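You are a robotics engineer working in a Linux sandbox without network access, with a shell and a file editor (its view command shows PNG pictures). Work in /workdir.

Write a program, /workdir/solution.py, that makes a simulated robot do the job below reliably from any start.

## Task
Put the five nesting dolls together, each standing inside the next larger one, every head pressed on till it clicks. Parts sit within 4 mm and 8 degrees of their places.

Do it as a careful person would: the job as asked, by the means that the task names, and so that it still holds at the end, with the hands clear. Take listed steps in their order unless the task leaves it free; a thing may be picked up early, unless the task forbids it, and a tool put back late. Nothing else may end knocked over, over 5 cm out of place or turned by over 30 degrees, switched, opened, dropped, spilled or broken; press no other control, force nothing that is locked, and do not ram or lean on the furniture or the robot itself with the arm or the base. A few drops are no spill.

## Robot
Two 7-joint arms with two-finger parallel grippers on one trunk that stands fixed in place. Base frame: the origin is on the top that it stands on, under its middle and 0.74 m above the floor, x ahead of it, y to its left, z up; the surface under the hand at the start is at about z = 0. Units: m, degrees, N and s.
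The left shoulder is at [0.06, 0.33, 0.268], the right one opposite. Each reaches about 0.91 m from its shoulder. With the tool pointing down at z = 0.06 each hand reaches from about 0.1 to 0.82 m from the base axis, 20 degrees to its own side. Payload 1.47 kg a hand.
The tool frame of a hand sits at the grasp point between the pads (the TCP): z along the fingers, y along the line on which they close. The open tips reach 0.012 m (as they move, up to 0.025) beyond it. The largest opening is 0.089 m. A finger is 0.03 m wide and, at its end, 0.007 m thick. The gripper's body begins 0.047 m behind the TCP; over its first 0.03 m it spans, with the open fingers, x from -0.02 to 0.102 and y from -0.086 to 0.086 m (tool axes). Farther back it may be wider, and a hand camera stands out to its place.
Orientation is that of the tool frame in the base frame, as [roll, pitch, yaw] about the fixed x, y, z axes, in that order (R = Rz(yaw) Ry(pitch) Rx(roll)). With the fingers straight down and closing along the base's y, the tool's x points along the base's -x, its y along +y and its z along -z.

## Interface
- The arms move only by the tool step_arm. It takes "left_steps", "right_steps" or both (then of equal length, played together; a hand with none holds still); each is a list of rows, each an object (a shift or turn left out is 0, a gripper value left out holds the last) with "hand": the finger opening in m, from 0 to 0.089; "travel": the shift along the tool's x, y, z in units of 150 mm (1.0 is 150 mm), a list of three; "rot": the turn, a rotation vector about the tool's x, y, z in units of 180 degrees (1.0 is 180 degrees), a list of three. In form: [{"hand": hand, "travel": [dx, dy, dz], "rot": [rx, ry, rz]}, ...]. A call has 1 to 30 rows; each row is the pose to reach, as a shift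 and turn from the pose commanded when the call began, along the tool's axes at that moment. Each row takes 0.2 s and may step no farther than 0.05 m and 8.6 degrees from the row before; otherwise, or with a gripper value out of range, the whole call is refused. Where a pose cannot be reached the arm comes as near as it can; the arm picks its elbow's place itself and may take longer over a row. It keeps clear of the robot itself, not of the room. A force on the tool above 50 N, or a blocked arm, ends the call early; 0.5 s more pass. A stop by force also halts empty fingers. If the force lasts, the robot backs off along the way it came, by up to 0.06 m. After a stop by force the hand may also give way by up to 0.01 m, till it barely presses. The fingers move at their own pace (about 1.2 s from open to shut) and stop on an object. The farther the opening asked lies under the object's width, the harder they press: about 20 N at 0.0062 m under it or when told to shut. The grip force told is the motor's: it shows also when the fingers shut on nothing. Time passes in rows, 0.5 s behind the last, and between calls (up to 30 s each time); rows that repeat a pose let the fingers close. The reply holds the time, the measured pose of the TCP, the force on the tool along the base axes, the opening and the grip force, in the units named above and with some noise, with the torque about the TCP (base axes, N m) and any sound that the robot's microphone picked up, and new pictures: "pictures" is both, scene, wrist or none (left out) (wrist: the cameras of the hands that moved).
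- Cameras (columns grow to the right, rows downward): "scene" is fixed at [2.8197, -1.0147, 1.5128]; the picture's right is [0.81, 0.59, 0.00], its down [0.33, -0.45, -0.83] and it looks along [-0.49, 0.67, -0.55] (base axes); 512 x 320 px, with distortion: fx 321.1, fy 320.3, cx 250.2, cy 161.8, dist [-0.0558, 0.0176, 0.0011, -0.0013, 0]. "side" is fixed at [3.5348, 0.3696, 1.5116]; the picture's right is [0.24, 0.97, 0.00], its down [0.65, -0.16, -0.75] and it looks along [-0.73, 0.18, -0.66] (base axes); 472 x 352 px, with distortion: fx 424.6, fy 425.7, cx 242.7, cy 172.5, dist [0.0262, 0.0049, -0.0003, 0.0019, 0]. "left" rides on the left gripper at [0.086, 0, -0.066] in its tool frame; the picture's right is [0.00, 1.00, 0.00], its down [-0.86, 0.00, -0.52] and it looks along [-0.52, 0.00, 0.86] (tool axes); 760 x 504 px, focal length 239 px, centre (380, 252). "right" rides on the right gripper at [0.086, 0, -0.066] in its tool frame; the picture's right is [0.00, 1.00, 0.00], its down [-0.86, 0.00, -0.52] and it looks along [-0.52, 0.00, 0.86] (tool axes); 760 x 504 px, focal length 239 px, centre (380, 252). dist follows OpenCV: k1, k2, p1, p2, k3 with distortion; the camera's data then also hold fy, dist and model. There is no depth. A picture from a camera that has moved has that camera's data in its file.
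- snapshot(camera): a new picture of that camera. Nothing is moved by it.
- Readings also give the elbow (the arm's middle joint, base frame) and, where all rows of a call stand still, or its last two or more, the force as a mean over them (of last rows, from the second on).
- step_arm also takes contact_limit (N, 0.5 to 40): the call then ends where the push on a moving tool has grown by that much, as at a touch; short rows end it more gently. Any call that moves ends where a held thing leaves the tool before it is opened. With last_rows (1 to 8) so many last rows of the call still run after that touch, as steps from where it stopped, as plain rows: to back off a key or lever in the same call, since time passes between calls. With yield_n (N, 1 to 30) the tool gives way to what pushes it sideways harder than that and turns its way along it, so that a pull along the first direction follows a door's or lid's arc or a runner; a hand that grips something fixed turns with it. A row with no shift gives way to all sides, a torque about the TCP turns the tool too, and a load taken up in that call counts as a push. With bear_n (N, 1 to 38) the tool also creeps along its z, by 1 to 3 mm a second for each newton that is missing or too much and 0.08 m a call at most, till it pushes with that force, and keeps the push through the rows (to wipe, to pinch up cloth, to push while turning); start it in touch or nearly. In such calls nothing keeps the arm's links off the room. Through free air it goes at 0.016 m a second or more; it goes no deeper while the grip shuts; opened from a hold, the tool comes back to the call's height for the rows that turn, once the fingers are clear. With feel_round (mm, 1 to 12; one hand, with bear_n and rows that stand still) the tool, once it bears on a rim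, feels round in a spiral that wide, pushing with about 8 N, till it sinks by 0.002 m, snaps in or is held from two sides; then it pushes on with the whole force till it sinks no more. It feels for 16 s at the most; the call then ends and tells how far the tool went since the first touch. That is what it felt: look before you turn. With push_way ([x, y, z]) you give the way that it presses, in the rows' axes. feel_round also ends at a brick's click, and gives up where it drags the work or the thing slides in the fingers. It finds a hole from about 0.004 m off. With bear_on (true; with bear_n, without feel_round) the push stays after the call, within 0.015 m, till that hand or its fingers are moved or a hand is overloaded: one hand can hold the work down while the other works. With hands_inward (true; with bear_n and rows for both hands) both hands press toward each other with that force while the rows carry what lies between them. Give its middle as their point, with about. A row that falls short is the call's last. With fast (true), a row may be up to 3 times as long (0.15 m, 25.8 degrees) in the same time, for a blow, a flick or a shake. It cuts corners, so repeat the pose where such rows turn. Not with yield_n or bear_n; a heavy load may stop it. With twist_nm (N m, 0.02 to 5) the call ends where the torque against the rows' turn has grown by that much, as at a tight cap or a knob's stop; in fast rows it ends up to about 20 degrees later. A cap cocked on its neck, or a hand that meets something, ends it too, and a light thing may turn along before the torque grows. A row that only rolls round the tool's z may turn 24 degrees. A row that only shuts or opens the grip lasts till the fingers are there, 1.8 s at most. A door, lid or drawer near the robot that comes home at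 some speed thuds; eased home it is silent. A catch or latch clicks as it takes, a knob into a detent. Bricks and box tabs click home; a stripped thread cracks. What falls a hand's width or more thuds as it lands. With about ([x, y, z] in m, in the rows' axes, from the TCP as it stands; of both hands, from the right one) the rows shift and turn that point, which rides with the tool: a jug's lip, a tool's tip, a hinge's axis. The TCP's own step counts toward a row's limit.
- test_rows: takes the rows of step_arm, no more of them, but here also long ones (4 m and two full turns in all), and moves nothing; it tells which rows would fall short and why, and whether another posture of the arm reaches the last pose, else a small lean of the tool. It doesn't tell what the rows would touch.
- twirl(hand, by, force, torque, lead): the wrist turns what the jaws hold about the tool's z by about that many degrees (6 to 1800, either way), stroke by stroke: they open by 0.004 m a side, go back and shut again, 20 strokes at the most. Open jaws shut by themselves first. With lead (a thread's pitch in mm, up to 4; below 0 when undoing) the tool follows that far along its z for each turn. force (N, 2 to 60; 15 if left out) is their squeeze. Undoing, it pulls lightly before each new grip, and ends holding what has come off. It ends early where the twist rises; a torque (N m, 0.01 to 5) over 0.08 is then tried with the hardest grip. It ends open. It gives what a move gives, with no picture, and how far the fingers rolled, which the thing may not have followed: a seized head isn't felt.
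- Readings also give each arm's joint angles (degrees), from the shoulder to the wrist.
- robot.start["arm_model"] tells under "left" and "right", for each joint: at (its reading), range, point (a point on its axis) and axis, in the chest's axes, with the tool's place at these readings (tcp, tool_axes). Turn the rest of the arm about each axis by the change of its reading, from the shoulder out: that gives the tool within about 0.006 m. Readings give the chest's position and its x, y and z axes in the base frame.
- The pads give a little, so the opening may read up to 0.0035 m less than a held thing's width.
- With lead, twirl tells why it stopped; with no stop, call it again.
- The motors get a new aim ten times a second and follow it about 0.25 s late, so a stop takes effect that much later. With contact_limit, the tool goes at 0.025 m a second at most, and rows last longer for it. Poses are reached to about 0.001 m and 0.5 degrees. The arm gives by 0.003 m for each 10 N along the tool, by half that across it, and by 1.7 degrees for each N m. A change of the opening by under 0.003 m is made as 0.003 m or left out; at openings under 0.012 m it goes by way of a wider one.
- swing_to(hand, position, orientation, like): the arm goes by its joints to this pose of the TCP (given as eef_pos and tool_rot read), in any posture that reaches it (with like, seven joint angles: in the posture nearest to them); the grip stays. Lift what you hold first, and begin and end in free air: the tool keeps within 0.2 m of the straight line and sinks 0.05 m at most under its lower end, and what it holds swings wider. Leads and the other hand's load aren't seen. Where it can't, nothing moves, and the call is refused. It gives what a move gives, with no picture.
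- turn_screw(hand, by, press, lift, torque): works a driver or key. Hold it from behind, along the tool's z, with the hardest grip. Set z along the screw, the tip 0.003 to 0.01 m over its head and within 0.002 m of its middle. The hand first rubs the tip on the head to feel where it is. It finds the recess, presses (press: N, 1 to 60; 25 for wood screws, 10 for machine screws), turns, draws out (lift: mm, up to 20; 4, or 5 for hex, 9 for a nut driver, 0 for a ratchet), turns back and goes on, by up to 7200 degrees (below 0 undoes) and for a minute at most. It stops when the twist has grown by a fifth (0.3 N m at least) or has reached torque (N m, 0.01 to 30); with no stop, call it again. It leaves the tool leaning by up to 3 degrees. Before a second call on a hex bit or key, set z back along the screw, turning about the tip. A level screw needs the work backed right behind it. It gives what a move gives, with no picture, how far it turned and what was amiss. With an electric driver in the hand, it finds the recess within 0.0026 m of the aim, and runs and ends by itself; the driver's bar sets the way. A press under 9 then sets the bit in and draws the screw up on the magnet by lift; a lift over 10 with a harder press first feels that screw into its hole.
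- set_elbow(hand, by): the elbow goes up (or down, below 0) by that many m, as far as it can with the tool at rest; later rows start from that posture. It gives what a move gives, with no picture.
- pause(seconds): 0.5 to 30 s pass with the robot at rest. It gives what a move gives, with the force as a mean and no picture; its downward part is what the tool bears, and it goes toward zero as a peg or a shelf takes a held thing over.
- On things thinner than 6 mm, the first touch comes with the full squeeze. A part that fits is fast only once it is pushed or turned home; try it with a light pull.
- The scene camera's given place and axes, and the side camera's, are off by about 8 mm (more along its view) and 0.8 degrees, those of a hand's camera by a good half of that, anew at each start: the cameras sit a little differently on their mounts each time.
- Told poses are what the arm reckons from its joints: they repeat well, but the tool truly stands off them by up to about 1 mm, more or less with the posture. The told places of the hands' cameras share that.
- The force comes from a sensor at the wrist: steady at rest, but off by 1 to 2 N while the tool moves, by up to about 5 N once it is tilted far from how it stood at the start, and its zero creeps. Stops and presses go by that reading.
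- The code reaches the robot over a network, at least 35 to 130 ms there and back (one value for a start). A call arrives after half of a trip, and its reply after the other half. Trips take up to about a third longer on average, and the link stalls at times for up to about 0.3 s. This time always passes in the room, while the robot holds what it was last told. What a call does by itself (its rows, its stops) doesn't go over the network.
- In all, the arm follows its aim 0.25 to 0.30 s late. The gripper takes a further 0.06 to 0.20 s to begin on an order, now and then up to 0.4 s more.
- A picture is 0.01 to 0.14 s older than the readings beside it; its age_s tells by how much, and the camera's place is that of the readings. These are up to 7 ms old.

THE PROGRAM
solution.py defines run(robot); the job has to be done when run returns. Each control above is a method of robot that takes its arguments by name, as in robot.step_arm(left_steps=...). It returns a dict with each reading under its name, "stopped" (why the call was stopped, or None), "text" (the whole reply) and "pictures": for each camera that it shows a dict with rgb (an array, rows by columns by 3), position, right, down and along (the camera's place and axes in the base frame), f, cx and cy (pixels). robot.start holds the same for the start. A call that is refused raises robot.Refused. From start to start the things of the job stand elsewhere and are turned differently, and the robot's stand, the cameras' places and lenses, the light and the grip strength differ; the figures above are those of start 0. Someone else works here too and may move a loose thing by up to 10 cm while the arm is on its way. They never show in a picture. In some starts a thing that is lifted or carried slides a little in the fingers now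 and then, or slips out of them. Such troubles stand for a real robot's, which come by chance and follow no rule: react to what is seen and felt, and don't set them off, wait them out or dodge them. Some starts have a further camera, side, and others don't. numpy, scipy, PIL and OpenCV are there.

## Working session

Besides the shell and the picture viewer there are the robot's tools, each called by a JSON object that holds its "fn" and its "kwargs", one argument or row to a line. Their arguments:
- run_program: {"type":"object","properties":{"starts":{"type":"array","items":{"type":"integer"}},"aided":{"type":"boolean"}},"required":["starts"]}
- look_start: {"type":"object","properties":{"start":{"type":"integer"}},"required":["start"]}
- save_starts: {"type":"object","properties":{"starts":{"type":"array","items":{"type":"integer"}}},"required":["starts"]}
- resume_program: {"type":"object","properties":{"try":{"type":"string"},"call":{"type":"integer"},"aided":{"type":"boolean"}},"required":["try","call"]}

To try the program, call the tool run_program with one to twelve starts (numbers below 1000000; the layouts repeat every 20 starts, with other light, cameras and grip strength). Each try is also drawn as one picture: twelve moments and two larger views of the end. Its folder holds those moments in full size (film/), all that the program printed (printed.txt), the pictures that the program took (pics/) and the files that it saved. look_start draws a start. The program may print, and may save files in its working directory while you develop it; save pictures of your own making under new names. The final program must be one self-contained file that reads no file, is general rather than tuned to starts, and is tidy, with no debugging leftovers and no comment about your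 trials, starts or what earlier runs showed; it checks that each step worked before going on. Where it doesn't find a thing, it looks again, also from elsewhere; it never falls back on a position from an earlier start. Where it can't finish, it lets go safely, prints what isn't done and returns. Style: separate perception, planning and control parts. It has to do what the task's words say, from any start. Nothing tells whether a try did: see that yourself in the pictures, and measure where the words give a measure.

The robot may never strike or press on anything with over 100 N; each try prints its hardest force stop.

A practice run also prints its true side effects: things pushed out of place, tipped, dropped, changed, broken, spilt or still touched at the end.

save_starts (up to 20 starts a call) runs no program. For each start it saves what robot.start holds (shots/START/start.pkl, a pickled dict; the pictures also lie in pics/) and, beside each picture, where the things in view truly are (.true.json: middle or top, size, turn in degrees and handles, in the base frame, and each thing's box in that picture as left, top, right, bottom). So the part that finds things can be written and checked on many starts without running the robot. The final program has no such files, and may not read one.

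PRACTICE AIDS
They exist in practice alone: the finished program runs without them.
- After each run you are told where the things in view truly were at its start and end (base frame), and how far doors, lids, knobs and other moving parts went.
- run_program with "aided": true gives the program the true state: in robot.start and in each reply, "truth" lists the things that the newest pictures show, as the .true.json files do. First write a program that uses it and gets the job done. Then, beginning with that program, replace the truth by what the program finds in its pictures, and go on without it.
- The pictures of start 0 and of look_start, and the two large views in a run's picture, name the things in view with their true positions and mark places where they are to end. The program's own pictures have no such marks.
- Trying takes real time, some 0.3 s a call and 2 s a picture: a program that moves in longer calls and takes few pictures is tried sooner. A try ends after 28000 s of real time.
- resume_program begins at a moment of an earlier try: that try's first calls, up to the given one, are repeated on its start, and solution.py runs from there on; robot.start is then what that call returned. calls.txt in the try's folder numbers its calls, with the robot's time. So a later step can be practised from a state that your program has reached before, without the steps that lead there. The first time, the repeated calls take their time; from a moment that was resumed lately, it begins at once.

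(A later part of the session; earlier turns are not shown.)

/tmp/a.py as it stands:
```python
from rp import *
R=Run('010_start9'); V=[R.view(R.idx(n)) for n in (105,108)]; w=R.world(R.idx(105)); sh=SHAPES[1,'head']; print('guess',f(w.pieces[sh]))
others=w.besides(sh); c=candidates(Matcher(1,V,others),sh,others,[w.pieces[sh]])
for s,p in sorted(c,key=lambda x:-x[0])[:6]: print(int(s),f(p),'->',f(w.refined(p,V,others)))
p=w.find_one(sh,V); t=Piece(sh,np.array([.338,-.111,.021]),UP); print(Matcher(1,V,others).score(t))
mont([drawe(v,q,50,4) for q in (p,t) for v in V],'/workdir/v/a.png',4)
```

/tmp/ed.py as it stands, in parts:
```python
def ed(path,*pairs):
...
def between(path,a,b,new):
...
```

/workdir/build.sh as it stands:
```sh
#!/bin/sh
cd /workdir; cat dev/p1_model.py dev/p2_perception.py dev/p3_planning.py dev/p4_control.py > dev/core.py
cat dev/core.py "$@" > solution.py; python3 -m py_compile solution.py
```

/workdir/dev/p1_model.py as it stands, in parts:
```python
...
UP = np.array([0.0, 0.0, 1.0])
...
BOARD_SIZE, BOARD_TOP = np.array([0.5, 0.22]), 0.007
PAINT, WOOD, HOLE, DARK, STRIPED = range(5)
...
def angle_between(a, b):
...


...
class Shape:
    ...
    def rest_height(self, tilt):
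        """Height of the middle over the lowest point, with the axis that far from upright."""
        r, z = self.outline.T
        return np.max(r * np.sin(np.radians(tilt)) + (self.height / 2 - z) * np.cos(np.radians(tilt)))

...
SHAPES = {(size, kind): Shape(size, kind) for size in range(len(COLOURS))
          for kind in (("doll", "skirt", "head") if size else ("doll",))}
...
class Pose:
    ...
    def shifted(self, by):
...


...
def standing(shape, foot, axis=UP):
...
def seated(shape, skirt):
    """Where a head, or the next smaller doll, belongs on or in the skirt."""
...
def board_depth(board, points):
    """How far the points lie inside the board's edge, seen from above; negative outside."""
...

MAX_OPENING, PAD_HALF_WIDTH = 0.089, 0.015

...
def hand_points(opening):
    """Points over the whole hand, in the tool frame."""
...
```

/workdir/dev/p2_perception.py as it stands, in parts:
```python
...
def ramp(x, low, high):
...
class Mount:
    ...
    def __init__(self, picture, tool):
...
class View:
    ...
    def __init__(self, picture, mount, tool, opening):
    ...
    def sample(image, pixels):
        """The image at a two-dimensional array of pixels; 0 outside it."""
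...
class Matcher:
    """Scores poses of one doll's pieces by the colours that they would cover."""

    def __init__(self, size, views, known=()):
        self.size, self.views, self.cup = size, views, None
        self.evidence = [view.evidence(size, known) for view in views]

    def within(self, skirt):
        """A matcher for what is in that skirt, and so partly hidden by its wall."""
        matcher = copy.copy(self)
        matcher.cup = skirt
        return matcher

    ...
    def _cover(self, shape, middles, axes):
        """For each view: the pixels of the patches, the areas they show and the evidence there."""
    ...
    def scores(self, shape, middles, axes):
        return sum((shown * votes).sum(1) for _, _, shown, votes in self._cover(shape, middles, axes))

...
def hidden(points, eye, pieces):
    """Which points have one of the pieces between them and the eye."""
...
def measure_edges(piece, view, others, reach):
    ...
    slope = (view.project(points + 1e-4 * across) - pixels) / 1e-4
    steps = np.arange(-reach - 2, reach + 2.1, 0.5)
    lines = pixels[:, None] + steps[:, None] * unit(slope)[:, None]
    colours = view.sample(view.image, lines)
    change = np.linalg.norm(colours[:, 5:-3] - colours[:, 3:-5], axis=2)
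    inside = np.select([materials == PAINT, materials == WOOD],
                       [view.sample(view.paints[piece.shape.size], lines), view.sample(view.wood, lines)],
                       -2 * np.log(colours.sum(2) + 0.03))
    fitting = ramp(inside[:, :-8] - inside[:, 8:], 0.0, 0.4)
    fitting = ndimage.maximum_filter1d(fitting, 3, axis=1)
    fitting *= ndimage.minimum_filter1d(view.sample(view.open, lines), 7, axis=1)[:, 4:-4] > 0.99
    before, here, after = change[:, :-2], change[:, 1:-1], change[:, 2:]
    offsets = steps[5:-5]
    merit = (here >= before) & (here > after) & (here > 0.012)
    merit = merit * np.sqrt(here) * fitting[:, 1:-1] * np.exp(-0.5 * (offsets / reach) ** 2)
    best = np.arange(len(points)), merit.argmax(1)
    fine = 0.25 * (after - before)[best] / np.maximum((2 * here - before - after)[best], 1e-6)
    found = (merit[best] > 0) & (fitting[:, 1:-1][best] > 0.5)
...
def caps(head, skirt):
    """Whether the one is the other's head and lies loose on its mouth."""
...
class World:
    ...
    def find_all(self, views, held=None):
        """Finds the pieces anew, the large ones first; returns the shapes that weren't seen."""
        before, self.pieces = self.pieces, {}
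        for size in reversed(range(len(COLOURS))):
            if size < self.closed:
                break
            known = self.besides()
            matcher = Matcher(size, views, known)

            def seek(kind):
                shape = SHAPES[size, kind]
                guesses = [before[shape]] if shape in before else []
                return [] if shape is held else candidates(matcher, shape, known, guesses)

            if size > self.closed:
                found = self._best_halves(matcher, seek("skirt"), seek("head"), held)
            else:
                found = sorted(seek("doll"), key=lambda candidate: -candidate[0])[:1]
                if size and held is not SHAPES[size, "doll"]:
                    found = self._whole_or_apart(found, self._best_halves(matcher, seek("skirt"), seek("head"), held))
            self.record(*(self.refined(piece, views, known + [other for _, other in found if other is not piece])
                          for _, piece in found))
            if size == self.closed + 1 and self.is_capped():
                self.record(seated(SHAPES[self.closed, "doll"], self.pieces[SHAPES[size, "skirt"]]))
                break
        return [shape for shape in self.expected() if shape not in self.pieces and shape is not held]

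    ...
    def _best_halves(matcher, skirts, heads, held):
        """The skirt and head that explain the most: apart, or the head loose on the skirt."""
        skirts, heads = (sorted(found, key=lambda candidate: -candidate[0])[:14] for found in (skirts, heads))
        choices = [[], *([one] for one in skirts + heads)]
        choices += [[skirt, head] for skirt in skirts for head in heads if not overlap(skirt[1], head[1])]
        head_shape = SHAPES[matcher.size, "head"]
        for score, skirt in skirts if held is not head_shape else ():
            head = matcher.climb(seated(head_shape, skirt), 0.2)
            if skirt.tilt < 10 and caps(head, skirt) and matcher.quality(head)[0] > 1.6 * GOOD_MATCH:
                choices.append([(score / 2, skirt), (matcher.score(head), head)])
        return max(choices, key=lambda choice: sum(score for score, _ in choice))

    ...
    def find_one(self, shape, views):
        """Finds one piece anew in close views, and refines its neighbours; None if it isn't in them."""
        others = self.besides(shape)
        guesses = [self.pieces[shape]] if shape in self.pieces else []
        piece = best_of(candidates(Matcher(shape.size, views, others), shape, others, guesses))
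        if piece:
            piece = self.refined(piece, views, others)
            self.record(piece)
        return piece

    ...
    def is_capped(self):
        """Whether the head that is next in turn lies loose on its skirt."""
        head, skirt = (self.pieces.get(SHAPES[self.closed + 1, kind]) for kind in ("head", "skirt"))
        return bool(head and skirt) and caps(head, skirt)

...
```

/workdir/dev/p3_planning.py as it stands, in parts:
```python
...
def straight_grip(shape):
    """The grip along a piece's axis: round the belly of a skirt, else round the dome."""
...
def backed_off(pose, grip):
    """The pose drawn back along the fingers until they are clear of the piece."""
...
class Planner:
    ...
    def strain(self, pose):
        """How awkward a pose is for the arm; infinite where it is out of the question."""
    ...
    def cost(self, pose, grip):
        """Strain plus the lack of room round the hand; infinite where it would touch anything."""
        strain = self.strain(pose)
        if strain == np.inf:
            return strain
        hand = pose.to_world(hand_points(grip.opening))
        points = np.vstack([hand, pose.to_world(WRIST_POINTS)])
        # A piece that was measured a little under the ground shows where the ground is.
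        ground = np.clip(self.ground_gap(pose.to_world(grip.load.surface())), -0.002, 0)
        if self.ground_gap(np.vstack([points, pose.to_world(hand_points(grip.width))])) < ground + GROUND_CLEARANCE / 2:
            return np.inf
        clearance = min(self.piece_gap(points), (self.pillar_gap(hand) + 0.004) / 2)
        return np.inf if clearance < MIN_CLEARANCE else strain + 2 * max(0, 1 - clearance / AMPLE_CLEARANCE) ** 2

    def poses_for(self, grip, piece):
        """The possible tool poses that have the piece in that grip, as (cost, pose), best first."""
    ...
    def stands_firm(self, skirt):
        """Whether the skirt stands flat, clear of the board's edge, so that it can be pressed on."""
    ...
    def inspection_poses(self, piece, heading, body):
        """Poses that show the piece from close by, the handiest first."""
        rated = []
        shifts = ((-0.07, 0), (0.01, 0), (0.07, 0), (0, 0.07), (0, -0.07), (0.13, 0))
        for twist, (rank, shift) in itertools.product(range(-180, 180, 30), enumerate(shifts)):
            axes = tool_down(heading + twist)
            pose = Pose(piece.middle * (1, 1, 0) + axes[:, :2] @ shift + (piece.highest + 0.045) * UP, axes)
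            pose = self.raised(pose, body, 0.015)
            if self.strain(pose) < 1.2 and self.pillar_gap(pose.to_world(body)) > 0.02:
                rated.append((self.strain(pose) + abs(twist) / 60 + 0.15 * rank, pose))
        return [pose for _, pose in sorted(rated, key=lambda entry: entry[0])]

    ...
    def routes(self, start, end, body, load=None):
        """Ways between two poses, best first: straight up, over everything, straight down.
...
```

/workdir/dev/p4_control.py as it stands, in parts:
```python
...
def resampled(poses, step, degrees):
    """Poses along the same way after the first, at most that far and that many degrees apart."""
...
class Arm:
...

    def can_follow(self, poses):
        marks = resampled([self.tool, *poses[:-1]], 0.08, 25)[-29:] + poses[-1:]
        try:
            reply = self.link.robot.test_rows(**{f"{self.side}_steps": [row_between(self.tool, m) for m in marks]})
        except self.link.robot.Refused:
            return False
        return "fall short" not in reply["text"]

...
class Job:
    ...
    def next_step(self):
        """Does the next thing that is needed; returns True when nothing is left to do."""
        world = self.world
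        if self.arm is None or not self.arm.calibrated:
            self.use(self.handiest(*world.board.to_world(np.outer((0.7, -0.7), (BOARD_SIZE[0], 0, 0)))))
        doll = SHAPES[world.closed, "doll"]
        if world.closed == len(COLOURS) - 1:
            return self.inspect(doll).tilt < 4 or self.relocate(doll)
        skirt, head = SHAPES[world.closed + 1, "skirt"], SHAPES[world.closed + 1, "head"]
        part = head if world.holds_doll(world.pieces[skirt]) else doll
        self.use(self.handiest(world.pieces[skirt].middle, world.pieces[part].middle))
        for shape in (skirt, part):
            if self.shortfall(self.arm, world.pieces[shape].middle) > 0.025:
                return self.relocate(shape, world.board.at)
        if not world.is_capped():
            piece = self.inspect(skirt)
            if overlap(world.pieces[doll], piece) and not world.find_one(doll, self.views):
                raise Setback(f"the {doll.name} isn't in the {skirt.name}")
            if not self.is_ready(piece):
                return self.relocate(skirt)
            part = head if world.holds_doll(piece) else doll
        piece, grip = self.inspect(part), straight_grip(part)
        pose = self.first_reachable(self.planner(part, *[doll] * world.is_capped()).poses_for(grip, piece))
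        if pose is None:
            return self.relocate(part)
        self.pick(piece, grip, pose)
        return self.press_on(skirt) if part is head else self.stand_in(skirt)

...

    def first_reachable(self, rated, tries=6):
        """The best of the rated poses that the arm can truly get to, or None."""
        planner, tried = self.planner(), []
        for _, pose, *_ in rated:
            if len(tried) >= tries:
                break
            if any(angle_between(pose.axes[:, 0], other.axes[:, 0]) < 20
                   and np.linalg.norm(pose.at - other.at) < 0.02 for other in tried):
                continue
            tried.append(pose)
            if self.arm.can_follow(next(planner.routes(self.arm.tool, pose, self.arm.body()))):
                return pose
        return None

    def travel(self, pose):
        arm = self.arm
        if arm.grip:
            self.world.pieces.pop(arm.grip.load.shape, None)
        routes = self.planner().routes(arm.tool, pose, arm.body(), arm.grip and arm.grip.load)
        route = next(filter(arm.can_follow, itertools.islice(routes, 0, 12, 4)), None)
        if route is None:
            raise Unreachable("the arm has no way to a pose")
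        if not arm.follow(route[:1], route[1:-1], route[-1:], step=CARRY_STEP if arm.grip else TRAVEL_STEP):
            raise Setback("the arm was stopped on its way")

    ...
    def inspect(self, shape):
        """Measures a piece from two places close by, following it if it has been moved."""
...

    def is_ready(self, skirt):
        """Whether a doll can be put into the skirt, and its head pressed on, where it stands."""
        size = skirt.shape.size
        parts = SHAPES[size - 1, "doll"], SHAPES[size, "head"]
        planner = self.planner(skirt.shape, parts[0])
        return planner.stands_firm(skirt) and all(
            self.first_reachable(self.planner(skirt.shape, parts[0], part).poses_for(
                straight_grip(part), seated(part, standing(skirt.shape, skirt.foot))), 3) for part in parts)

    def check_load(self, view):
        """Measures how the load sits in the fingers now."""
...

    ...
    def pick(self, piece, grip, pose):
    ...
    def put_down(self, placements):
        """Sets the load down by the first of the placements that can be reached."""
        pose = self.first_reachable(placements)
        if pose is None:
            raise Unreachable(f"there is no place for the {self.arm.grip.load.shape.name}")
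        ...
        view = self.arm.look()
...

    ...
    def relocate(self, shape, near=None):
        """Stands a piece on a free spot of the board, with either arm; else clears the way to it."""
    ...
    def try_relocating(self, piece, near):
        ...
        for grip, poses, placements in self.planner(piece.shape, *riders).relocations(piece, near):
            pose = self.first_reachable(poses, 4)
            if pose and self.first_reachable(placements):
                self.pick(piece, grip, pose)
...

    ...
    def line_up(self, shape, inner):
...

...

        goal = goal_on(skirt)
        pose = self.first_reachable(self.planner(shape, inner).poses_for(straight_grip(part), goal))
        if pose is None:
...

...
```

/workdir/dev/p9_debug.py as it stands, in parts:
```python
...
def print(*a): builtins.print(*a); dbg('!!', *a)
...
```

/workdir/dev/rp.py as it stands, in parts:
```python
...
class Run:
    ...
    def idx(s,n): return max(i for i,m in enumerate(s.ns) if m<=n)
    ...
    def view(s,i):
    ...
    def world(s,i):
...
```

View /workdir/v/a.png

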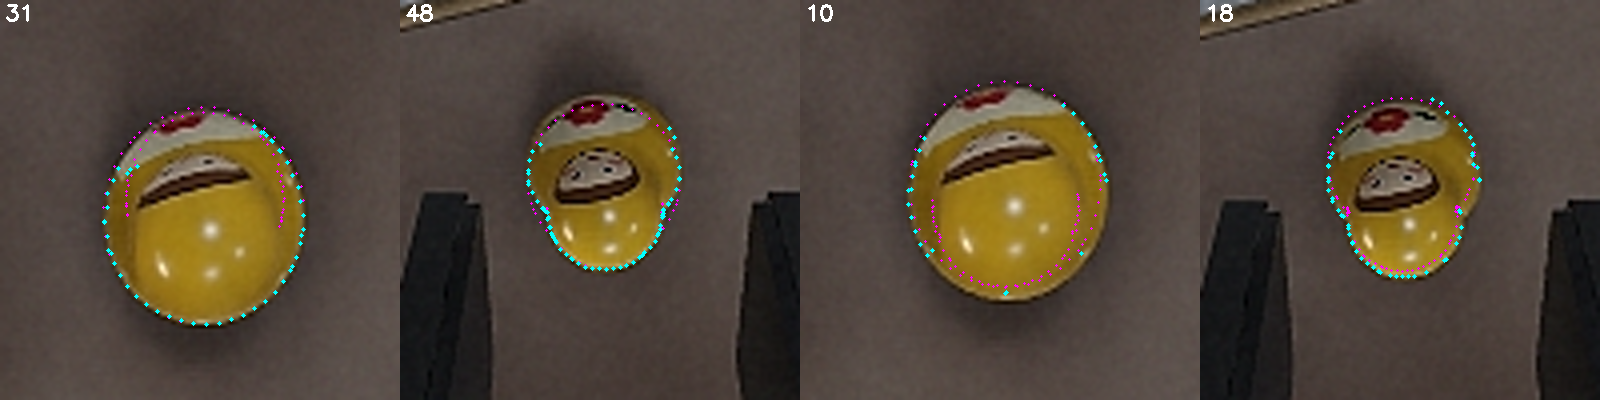

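```bash
cd /workdir && cat > /tmp/e.py <<'EOF'
from ed import *
ed('p1_model.py','''        r, z = self.outline.T
        return np.max(r * np.sin(np.radians(tilt)) + (self.height / 2 - z) * np.cos(np.radians(tilt)))''',
'''        (r, z), tilt = self.outline.T, np.radians(tilt)[..., None]
        return np.max(r * np.sin(tilt) + (self.height / 2 - z) * np.cos(tilt), -1)''',
'''MAX_OPENING, PAD_HALF_WIDTH =''','''def unrest(board, shape, middles, axes):
    """From 0 for poses in which a piece rests on the board or the table, to 1 for others."""
    tilts = np.degrees(np.arccos(np.clip(axes[:, 2], -1, 1)))
    depths, lowest = board_depth(board, middles), middles[:, 2] - shape.rest_height(tilts)
    at_edge = (depths > -shape.bound - 0.003) & (depths < 0.005)
    floating = np.where(at_edge, np.abs(lowest - BOARD_TOP / 2) - BOARD_TOP / 2,
                        np.abs(lowest - BOARD_TOP * (depths > 0)))
    leaning = np.minimum(90 - np.abs(tilts - 90), np.abs(tilts - 95) - 18) - 30 * at_edge
    return np.minimum(1, np.maximum(floating - 0.0015, 0) / 0.008 + np.maximum(leaning, 0) / 30)


MAX_OPENING, PAD_HALF_WIDTH =''')
ed('p2_perception.py','''    def __init__(self, size, views, known=()):
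        self.size, self.views, self.cup = size, views, None''','''    def __init__(self, size, views, known=(), board=None):
        self.size, self.views, self.board, self.cup = size, views, board, None''',
'''    """Scores poses of one doll's pieces by the colours that they would cover."""''','''    """Scores poses of one doll's pieces by the colours that they would cover; with a board, also by their rest."""''',
'        matcher.cup = skirt\n','        matcher.cup, matcher.board = skirt, None\n',
'''        return sum((shown * votes).sum(1) for _, _, shown, votes in self._cover(shape, middles, axes))''',
'''        scores = sum((shown * votes).sum(1) for _, _, shown, votes in self._cover(shape, middles, axes))
        return scores - 0.25 * np.abs(scores) * unrest(self.board, shape, middles, axes) if self.board else scores''',
'matcher = Matcher(size, views, known)','matcher = Matcher(size, views, known, self.board)',
'Matcher(shape.size, views, others), shape','Matcher(shape.size, views, others, self.board), shape',
'''        head_shape = SHAPES[matcher.size, "head"]
''','''        head_shape, matcher = SHAPES[matcher.size, "head"], matcher.within(None)
''',
'''        """A matcher for what is in that skirt, and so partly hidden by its wall."""''','''        """A matcher for what isn't on the ground but in that skirt, if any, and so partly hidden."""''',
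'''    fitting = ramp(inside[:, :-8] - inside[:, 8:], 0.0, 0.4)
''','''    if piece.shape.kind != "skirt":
        inside = inside + 0.4 * view.sample(view.wood, lines) * (materials == PAINT)  # the face and the apron
    fitting = ramp(inside[:, :-8] - inside[:, 8:], 0.0, 0.4)
''',
'return bool(head and skirt) and caps(head, skirt)','return bool(head and skirt and caps(head, skirt))')
ed('p3_planning.py','shifts = ((-0.07, 0), (0.01, 0), (0.07, 0), (0, 0.07), (0, -0.07), (0.13, 0))',
'shifts = ((0, 0), (-0.07, 0.06), (-0.07, -0.06), (0.07, 0), (0, 0.07), (0, -0.07), (0.13, 0))',
'''        strain = self.strain(pose)
        if strain == np.inf:''','''        strain = max(self.strain(pose), self.strain(pose.shifted(-0.04 * pose.axes[:, 2])))
        if strain == np.inf:''')
between('p4_control.py','    def first_reachable(','    def travel(','''    def first_reachable(self, rated, grip, tries=6):
        """The best of the rated poses for a grip that the arm can truly get to and leave, or None."""
        planner, tried = self.planner(), []
        for _, pose, *_ in rated:
            if len(tried) >= tries:
                break
            if any(angle_between(pose.axes[:, 1], other.axes[:, 1]) < 20
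                   and np.linalg.norm(pose.at - other.at) < 0.02 for other in tried):
                continue
            tried.append(pose)
            route = next(planner.routes(self.arm.tool, backed_off(pose, grip), hand_points(grip.opening)))
            if self.arm.can_follow(route, pose, pose.shifted(0.03 * UP)):
                return pose
        return None

    def reachable_pose(self, piece, *disregarded):
        """A tool pose that has the piece in the straight grip, clear of the other pieces, or None."""
        grip = straight_grip(piece.shape)
        return self.first_reachable(self.planner(piece.shape, *disregarded).poses_for(grip, piece), grip)

''')
between('p4_control.py','    def is_ready(','    def check_load','''    def is_ready(self, skirt):
        """Whether a doll can be put into the skirt, and its head pressed on, where it stands."""
        doll, head = SHAPES[skirt.shape.size - 1, "doll"], SHAPES[skirt.shape.size, "head"]
        upright = standing(skirt.shape, skirt.foot)
        return self.planner().stands_firm(skirt) and all(
            self.reachable_pose(seated(part, upright), skirt.shape, doll) for part in (doll, head))

''')
ed('p4_control.py','''    def can_follow(self, poses):
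        marks = resampled([self.tool, *poses[:-1]], 0.08, 25)[-29:] + poses[-1:]''','''    def can_follow(self, route, *after):
        marks = [*resampled([self.tool, *route[:-1]], 0.08, 25)[-27:], route[-1], *after]''',
'''        piece, grip = self.inspect(part), straight_grip(part)
        pose = self.first_reachable(self.planner(part, *[doll] * world.is_capped()).poses_for(grip, piece))
        if pose is None:
            return self.relocate(part)
        self.pick(piece, grip, pose)''','''        piece = self.inspect(part)
        pose = self.reachable_pose(piece, doll) if world.is_capped() else self.reachable_pose(piece)
        if pose is None:
            return self.relocate(part)
        self.pick(piece, straight_grip(part), pose)''',
'''        pose = self.first_reachable(placements)
''','''        pose = self.first_reachable(placements, self.arm.grip)
''',
'''            pose = self.first_reachable(poses, 4)
            if pose and self.first_reachable(placements):''','''            pose = placements and self.first_reachable(poses, grip, 4)
            if pose and self.first_reachable(placements, grip):''',
'''        pose = self.first_reachable(self.planner(shape, inner).poses_for(straight_grip(part), goal))''','''        pose = self.reachable_pose(goal, shape, inner)''')
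EOF
./py /tmp/e.py && ./build.sh dev/p9_debug.py; ./py /tmp/a.py; ./py dev/t4.py | grep -v float64 | cut -c1-250; grep -m3 'test:' runs/010_start0/log.txt | head -1; sed -n '/def look_from/,/return views/p' dev/p4_control.py
```

```text
guess yellow head[ 341.3 -119.3   29. ] t30.1
2223 yellow head[ 340.6 -115.1   29.4] t23.5 -> yellow head[ 339.9 -115.1   29. ] t18.5
2105 yellow head[ 336.  -108.4   19.2] t7.3 -> yellow head[ 336.6 -109.5   21.1] t0.0
2030 yellow head[ 334.7 -113.8   14.3] t88.3 -> yellow head[ 334.6 -113.1   12.2] t90.1
2018 yellow head[ 334.2 -113.4   13.7] t83.6 -> yellow head[ 333.6 -111.    10.4] t95.3
1954 yellow head[ 340.5 -110.    14. ] t91.5 -> yellow head[ 339.6 -109.6   12. ] t97.6
1875.0428796935992
runs/006_start0 [] 3.4s []
runs/006_start14 [] 3.8s []
runs/006_start15 [] 4.5s []
runs/006_start19 [] 4.1s []
runs/006_start7 [] 4.4s []
runs/006_start9 [] 3.7s [('green head[ 201.9 -167.9   23.9] t12.9', 'green head[ 207.9 -167.4   16.7] t111.6')]
008 [] 4.3s []
      test: right hand would fall short: row 2, 3 (row 2: the arm is stretched; short by 0.003 m and 3.0 degrees; no clear posture reaches the last pose from here; it does with the tool turned by [10.0, -11.0, 0.
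    def look_from(self, poses, count=None):
        """Views from those of the poses that can be reached, and that differ from each other."""
        views = []
        for pose in poses:
            camera = pose.then(self.arm.mount.pose)
            if count and any(np.linalg.norm(camera.at - view.camera.at) < 0.05 for view in views):
                continue
            try:
                self.travel(pose)
            except Unreachable:
                continue
            views.append(self.look())
            if len(views) == count:
                break
        return views
```

```bash
cd /workdir && sed -i 's/Matcher(1,V,others)/Matcher(1,V,others,w.board)/' /tmp/a.py && ./py /tmp/a.py | head -4
```

```text
guess yellow head[ 341.3 -119.3   29. ] t30.1
2106 yellow head[ 335.6 -109.6   19.8] t0.3 -> yellow head[ 336.6 -109.5   21.1] t0.0
1932 yellow head[ 336.  -113.7   17.1] t100.6 -> yellow head[ 335.9 -112.7   15.6] t108.8
1900 yellow head[ 336.  -113.7   17.2] t99.8 -> yellow head[ 335.2 -112.2   13. ] t100.6
```

{"fn": "run_program", "kwargs": {
  "starts": [7,9,0,13,19,3],
  "aided": true
}}

```text
start 7: the program ran to its end; ended at 542 s after 392 calls; force stops 0; side effects: none; picture: runs/011_start7/film.png
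truly, at the start (base frame, m): red doll skirt middle [0.316, 0.049, 0.036], turned -17.0 degrees; blue doll skirt middle [0.395, -0.15, 0.029], turned 32.0 degrees; green doll skirt middle [0.202, 0.224, 0.024], turned -100.0 degrees; yellow doll skirt middle [0.261, -0.004, 0.02], turned -156.0 degrees; orange baby doll middle [0.302, 0.174, 0.009], turned 138.0 degrees; yellow doll head middle [0.439, -0.033, 0.021], turned -133.0 degrees; green doll head middle [0.339, -0.096, 0.027], turned 10.0 degrees; blue doll head middle [0.198, 0.076, 0.034], turned 67.0 degrees; red doll head middle [0.06, 0.191, 0.036], turned -126.0 degrees; brown work board middle [0.286, -0.011, 0.004], turned 135.0 degrees
truly, at the end (base frame, m): red doll skirt middle [0.317, 0.049, 0.036], turned -13.0 degrees; blue doll skirt middle [0.317, 0.05, 0.033], turned 62.0 degrees; green doll skirt middle [0.317, 0.051, 0.032], turned -145.0 degrees; yellow doll skirt middle [0.317, 0.051, 0.032], turned -153.0 degrees; orange baby doll middle [0.316, 0.052, 0.038], turned -89.0 degrees; yellow doll head middle [0.317, 0.051, 0.053], turned -78.0 degrees; green doll head middle [0.317, 0.051, 0.064], turned 15.0 degrees; blue doll head middle [0.317, 0.05, 0.078], turned 50.0 degrees; red doll head middle [0.317, 0.049, 0.095], turned 163.0 degrees; brown work board middle [0.286, -0.011, 0.004], turned 135.0 degrees
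Looking again: the yellow head slipped out of the fingers.
All five dolls are nested and every head has clicked on.

start 9: the program ran to its end; ended at 573 s after 405 calls; force stops 0; side effects: none; picture: runs/011_start9/film.png
truly, at the start (base frame, m): red doll skirt middle [0.499, 0.036, 0.036], turned 158.0 degrees; blue doll skirt middle [0.194, -0.067, 0.029], turned 45.0 degrees; green doll skirt middle [0.677, 0.194, 0.017], turned -31.0 degrees; yellow doll skirt middle [0.379, -0.048, 0.02], turned 3.0 degrees; orange baby doll middle [0.343, -0.081, 0.022], turned 97.0 degrees; yellow doll head middle [0.407, -0.129, 0.011], turned 30.0 degrees; green doll head middle [0.203, -0.168, 0.024], turned 145.0 degrees; blue doll head middle [0.431, 0.086, 0.034], turned 62.0 degrees; red doll head middle [0.549, 0.13, 0.043], turned 145.0 degrees; brown work board middle [0.378, 0.032, 0.004], turned 45.0 degrees
truly, at the end (base frame, m): red doll skirt middle [0.499, 0.036, 0.036], turned 158.0 degrees; blue doll skirt middle [0.5, 0.037, 0.033], turned 90.0 degrees; green doll skirt middle [0.501, 0.037, 0.032], turned -46.0 degrees; yellow doll skirt middle [0.502, 0.037, 0.032], turned 19.0 degrees; orange baby doll middle [0.502, 0.037, 0.038], turned 149.0 degrees; yellow doll head middle [0.502, 0.037, 0.053], turned 74.0 degrees; green doll head middle [0.501, 0.037, 0.064], turned -135.0 degrees; blue doll head middle [0.5, 0.037, 0.078], turned 62.0 degrees; red doll head middle [0.499, 0.036, 0.095], turned 135.0 degrees; brown work board middle [0.378, 0.032, 0.004], turned 45.0 degrees
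All five dolls are nested and every head has clicked on.

start 0: the program ran to its end; ended at 515 s after 355 calls; force stops 0; side effects: none; picture: runs/011_start0/film.png
truly, at the start (base frame, m): red doll skirt middle [0.424, -0.115, 0.036], turned -128.0 degrees; blue doll skirt middle [0.515, -0.23, 0.029], turned 115.0 degrees; green doll skirt middle [0.17, 0.17, 0.017], turned -95.0 degrees; yellow doll skirt middle [0.466, 0.003, 0.014], turned 140.0 degrees; orange baby doll middle [0.323, 0.084, 0.022], turned 115.0 degrees; yellow doll head middle [0.363, -0.079, 0.021], turned 29.0 degrees; green doll head middle [0.55, -0.129, 0.027], turned 40.0 degrees; blue doll head middle [0.27, -0.007, 0.034], turned -84.0 degrees; red doll head middle [0.109, 0.052, 0.04], turned -61.0 degrees; brown work board middle [0.357, -0.081, 0.004], turned 135.0 degrees
truly, at the end (base frame, m): red doll skirt middle [0.424, -0.115, 0.036], turned -129.0 degrees; blue doll skirt middle [0.424, -0.114, 0.033], turned 131.0 degrees; green doll skirt middle [0.425, -0.114, 0.032], turned -140.0 degrees; yellow doll skirt middle [0.425, -0.113, 0.032], turned 135.0 degrees; orange baby doll middle [0.425, -0.113, 0.038], turned 82.0 degrees; yellow doll head middle [0.425, -0.113, 0.053], turned 60.0 degrees; green doll head middle [0.425, -0.114, 0.064], turned 55.0 degrees; blue doll head middle [0.424, -0.114, 0.078], turned -114.0 degrees; red doll head middle [0.424, -0.115, 0.095], turned -74.0 degrees; brown work board middle [0.357, -0.081, 0.004], turned 135.0 degrees
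All five dolls are nested and every head has clicked on.

start 13: the program ran to its end; ended at 459 s after 322 calls; force stops 0; side effects: none; picture: runs/011_start13/film.png
truly, at the start (base frame, m): red doll skirt middle [0.403, -0.092, 0.036], turned 171.0 degrees; blue doll skirt middle [0.491, -0.301, 0.029], turned 135.0 degrees; green doll skirt middle [0.285, 0.15, 0.021], turned -10.0 degrees; yellow doll skirt middle [0.549, -0.161, 0.02], turned 23.0 degrees; orange baby doll middle [0.477, -0.143, 0.022], turned -136.0 degrees; yellow doll head middle [0.44, -0.207, 0.021], turned -128.0 degrees; green doll head middle [0.553, -0.252, 0.027], turned -29.0 degrees; blue doll head middle [0.373, 0.049, 0.034], turned -60.0 degrees; red doll head middle [0.249, 0.035, 0.043], turned 107.0 degrees; brown work board middle [0.392, -0.117, 0.004], turned 135.0 degrees
truly, at the end (base frame, m): red doll skirt middle [0.403, -0.092, 0.036], turned 171.0 degrees; blue doll skirt middle [0.404, -0.092, 0.033], turned 164.0 degrees; green doll skirt middle [0.405, -0.092, 0.032], turned -46.0 degrees; yellow doll skirt middle [0.405, -0.092, 0.032], turned 38.0 degrees; orange baby doll middle [0.405, -0.093, 0.038], turned -135.0 degrees; yellow doll head middle [0.405, -0.092, 0.053], turned -113.0 degrees; green doll head middle [0.405, -0.092, 0.064], turned -15.0 degrees; blue doll head middle [0.404, -0.092, 0.078], turned -76.0 degrees; red doll head middle [0.403, -0.092, 0.095], turned 75.0 degrees; brown work board middle [0.392, -0.117, 0.004], turned 135.0 degrees
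All five dolls are nested and every head has clicked on.

start 19: the program ran to its end; ended at 496 s after 346 calls; force stops 0; side effects: none; picture: runs/011_start19/film.png
truly, at the start (base frame, m): red doll skirt middle [0.289, 0.096, 0.036], turned 154.0 degrees; blue doll skirt middle [0.555, -0.128, 0.029], turned -87.0 degrees; green doll skirt middle [0.071, 0.058, 0.017], turned 104.0 degrees; yellow doll skirt middle [0.525, -0.23, 0.02], turned 2.0 degrees; orange baby doll middle [0.402, -0.115, 0.022], turned -50.0 degrees; yellow doll head middle [0.58, -0.209, 0.021], turned 148.0 degrees; green doll head middle [0.298, -0.013, 0.027], turned -113.0 degrees; blue doll head middle [0.397, -0.018, 0.034], turned -73.0 degrees; red doll head middle [0.198, 0.066, 0.043], turned 130.0 degrees; brown work board middle [0.357, -0.081, 0.004], turned 135.0 degrees
truly, at the end (base frame, m): red doll skirt middle [0.289, 0.096, 0.036], turned 153.0 degrees; blue doll skirt middle [0.29, 0.097, 0.033], turned -44.0 degrees; green doll skirt middle [0.291, 0.097, 0.032], turned 120.0 degrees; yellow doll skirt middle [0.291, 0.097, 0.032], turned 49.0 degrees; orange baby doll middle [0.291, 0.097, 0.038], turned -13.0 degrees; yellow doll head middle [0.291, 0.097, 0.053], turned -164.0 degrees; green doll head middle [0.291, 0.097, 0.064], turned -112.0 degrees; blue doll head middle [0.29, 0.097, 0.078], turned -59.0 degrees; red doll head middle [0.289, 0.097, 0.095], turned 114.0 degrees; brown work board middle [0.357, -0.081, 0.004], turned 135.0 degrees
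All five dolls are nested and every head has clicked on.

start 3: the program ran to its end; ended at 503 s after 361 calls; force stops 0; side effects: none; picture: runs/011_start3/film.png
truly, at the start (base frame, m): red doll skirt middle [0.337, -0.015, 0.036], turned -67.0 degrees; blue doll skirt middle [0.413, -0.168, 0.029], turned -114.0 degrees; green doll skirt middle [0.093, 0.14, 0.017], turned 91.0 degrees; yellow doll skirt middle [0.33, 0.114, 0.016], turned 85.0 degrees; orange baby doll middle [0.38, -0.061, 0.022], turned 130.0 degrees; yellow doll head middle [0.36, -0.129, 0.021], turned 41.0 degrees; green doll head middle [0.505, -0.062, 0.025], turned -49.0 degrees; blue doll head middle [0.242, 0.086, 0.034], turned -90.0 degrees; red doll head middle [0.138, 0.053, 0.043], turned 120.0 degrees; brown work board middle [0.322, -0.046, 0.004], turned 135.0 degrees
truly, at the end (base frame, m): red doll skirt middle [0.338, -0.015, 0.036], turned -67.0 degrees; blue doll skirt middle [0.337, -0.013, 0.033], turned -100.0 degrees; green doll skirt middle [0.338, -0.013, 0.032], turned 75.0 degrees; yellow doll skirt middle [0.338, -0.014, 0.032], turned 79.0 degrees; orange baby doll middle [0.339, -0.014, 0.038], turned -120.0 degrees; yellow doll head middle [0.338, -0.014, 0.053], turned 104.0 degrees; green doll head middle [0.338, -0.013, 0.064], turned -52.0 degrees; blue doll head middle [0.337, -0.013, 0.078], turned -106.0 degrees; red doll head middle [0.338, -0.015, 0.095], turned 120.0 degrees; brown work board middle [0.322, -0.046, 0.004], turned 135.0 degrees
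Looking again: the orange doll slipped out of the fingers.
Looking again: the green head slipped out of the fingers.
All five dolls are nested and every head has clicked on.
```

```bash
cd /workdir; tail -qn1 runs/011*/log.txt; cat > dev/t8.py <<'EOF'
from rp import *
import re,collections
# errors in the tool frame, by kind of measurement
A=collections.defaultdict(list)
for d in sorted(glob.glob('/workdir/runs/'+sys.argv[1]+'*')):
    R=Run(os.path.basename(d)); B=collections.defaultdict(list)
    for l in open(d+'/log.txt'):
        m=re.match(r'#(\d+) +(find_one|check_load|check_skirt) -> (grip\(p(\d+).*?\) )?(\w+) (\w+)\[.*?\] t([\d.]+) \(err\[(.*)\] T(\d+)',l)
        if not m or float(m[7])>5 or (m[4] and int(m[4])>5): continue
        e=R.log[R.idx(int(m[1]))]; ax=Rotation.from_euler('xyz',e['r'][e['h']+'_tool_rot'],degrees=True).as_matrix()
        err=np.array(m[8].split(),float)@ax
        A[m[2],m[6],m[5]].append(err); B[m[2]].append(err)
    print(os.path.basename(d),{k:np.median(v,0) for k,v in B.items()})
for k in sorted(A): print(k,len(A[k]),np.median(A[k],0),np.std(A[k],0))
EOF
./py dev/t8.py 011
```

```text
real 710 cpu 49 pictures 82
real 696 cpu 37 pictures 71
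real 743 cpu 38 pictures 75
real 723 cpu 48 pictures 82
real 798 cpu 48 pictures 86
real 838 cpu 47 pictures 87
011_start0 {'find_one': array([ 0.1, -0. , -0.2]), 'check_load': array([ 0.1, -0.1, -0.6]), 'check_skirt': array([ 0.5, -0.2, -0. ])}
011_start13 {'find_one': array([-0.2,  0.1, -0.2]), 'check_load': array([-0.1,  0.4, -0.2]), 'check_skirt': array([0.1, 0.1, 0.2])}
011_start19 {'find_one': array([-0.1, -0. , -0.2]), 'check_load': array([-0.1,  0.1, -0.5]), 'check_skirt': array([-0.3, -0. , -0. ])}
011_start3 {'check_load': array([ 0.2,  0.4, -0.1]), 'find_one': array([-0.1,  0.4,  0.3]), 'check_skirt': array([0.3, 0.4, 0.5])}
011_start7 {'find_one': array([ 0.2, -0.1, -1. ]), 'check_load': array([ 0.5, -0. , -1.3]), 'check_skirt': array([ 0.6, -0. , -0.9])}
011_start9 {'find_one': array([-0.2,  0.1, -0.5]), 'check_load': array([-0.1,  0.2, -0.6]), 'check_skirt': array([ 0.2,  0. , -0.4])}
('check_load', 'doll', 'blue') 12 [-0.1 -0.  -0.4] [0.6 0.3 0.6]
('check_load', 'doll', 'green') 12 [-0.1 -0.  -0.3] [0.5 0.4 0.5]
('check_load', 'doll', 'orange') 12 [ 0.3  0.3 -0.6] [0.4 0.4 0.6]
('check_load', 'doll', 'yellow') 12 [ 0.5  0.  -0.2] [0.4 0.5 0.7]
('check_load', 'head', 'blue') 12 [ 0.1  0.1 -0.4] [0.8 0.2 0.4]
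('check_load', 'head', 'green') 12 [-0.4  0.1 -0.2] [0.7 0.3 0.6]
('check_load', 'head', 'red') 12 [-0.4  0.2 -0.4] [0.5 0.3 0.6]
('check_load', 'head', 'yellow') 12 [ 0.   0.1 -0.7] [0.6 0.3 0.4]
('check_load', 'skirt', 'blue') 1 [-0.3 -0.4 -0. ] [0. 0. 0.]
('check_load', 'skirt', 'green') 2 [ 0.7  0.1 -0.8] [0.5 0.3 0.5]
('check_load', 'skirt', 'yellow') 1 [-0.2  0.3  0.2] [0. 0. 0.]
('check_skirt', 'skirt', 'blue') 24 [ 0.2 -0.1 -0.4] [0.3 0.4 0.5]
('check_skirt', 'skirt', 'green') 24 [ 0.1  0.  -0. ] [0.4 0.4 0.5]
('check_skirt', 'skirt', 'red') 24 [0.3 0.1 0. ] [0.4 0.3 0.4]
('check_skirt', 'skirt', 'yellow') 24 [0.5 0.2 0.3] [0.5 0.3 0.4]
('find_one', 'doll', 'blue') 13 [-0.2 -0.  -0.5] [0.5 0.6 0.5]
('find_one', 'doll', 'green') 11 [-0.   0.1 -0.4] [0.3 0.3 0.5]
('find_one', 'doll', 'orange') 12 [ 0.1  0.2 -0.8] [0.4 0.3 0.5]
('find_one', 'doll', 'red') 6 [-1.  -0.5  0.1] [0.6 0.3 0.6]
('find_one', 'doll', 'yellow') 14 [-0.4  0.2 -0.7] [0.4 0.5 0.7]
('find_one', 'head', 'blue') 6 [ 0.  -0.1 -1.2] [0.3 0.2 0.4]
('find_one', 'head', 'green') 6 [-0.2 -0.2  0.1] [0.3 0.4 0.3]
('find_one', 'head', 'red') 6 [-0.3 -0.3 -0.2] [0.4 0.4 0.7]
('find_one', 'head', 'yellow') 6 [ 0.   0.7 -0.7] [0.2 0.3 0.5]
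('find_one', 'skirt', 'blue') 13 [ 0.1  0.1 -0.5] [0.3 0.2 0.5]
('find_one', 'skirt', 'green') 16 [-0. -0.  0.] [0.3 0.4 0.6]
('find_one', 'skirt', 'red') 13 [0.1 0.1 0. ] [0.3 0.3 0.5]
('find_one', 'skirt', 'yellow') 15 [0.3 0.3 0.2] [0.4 0.2 0.4]
```

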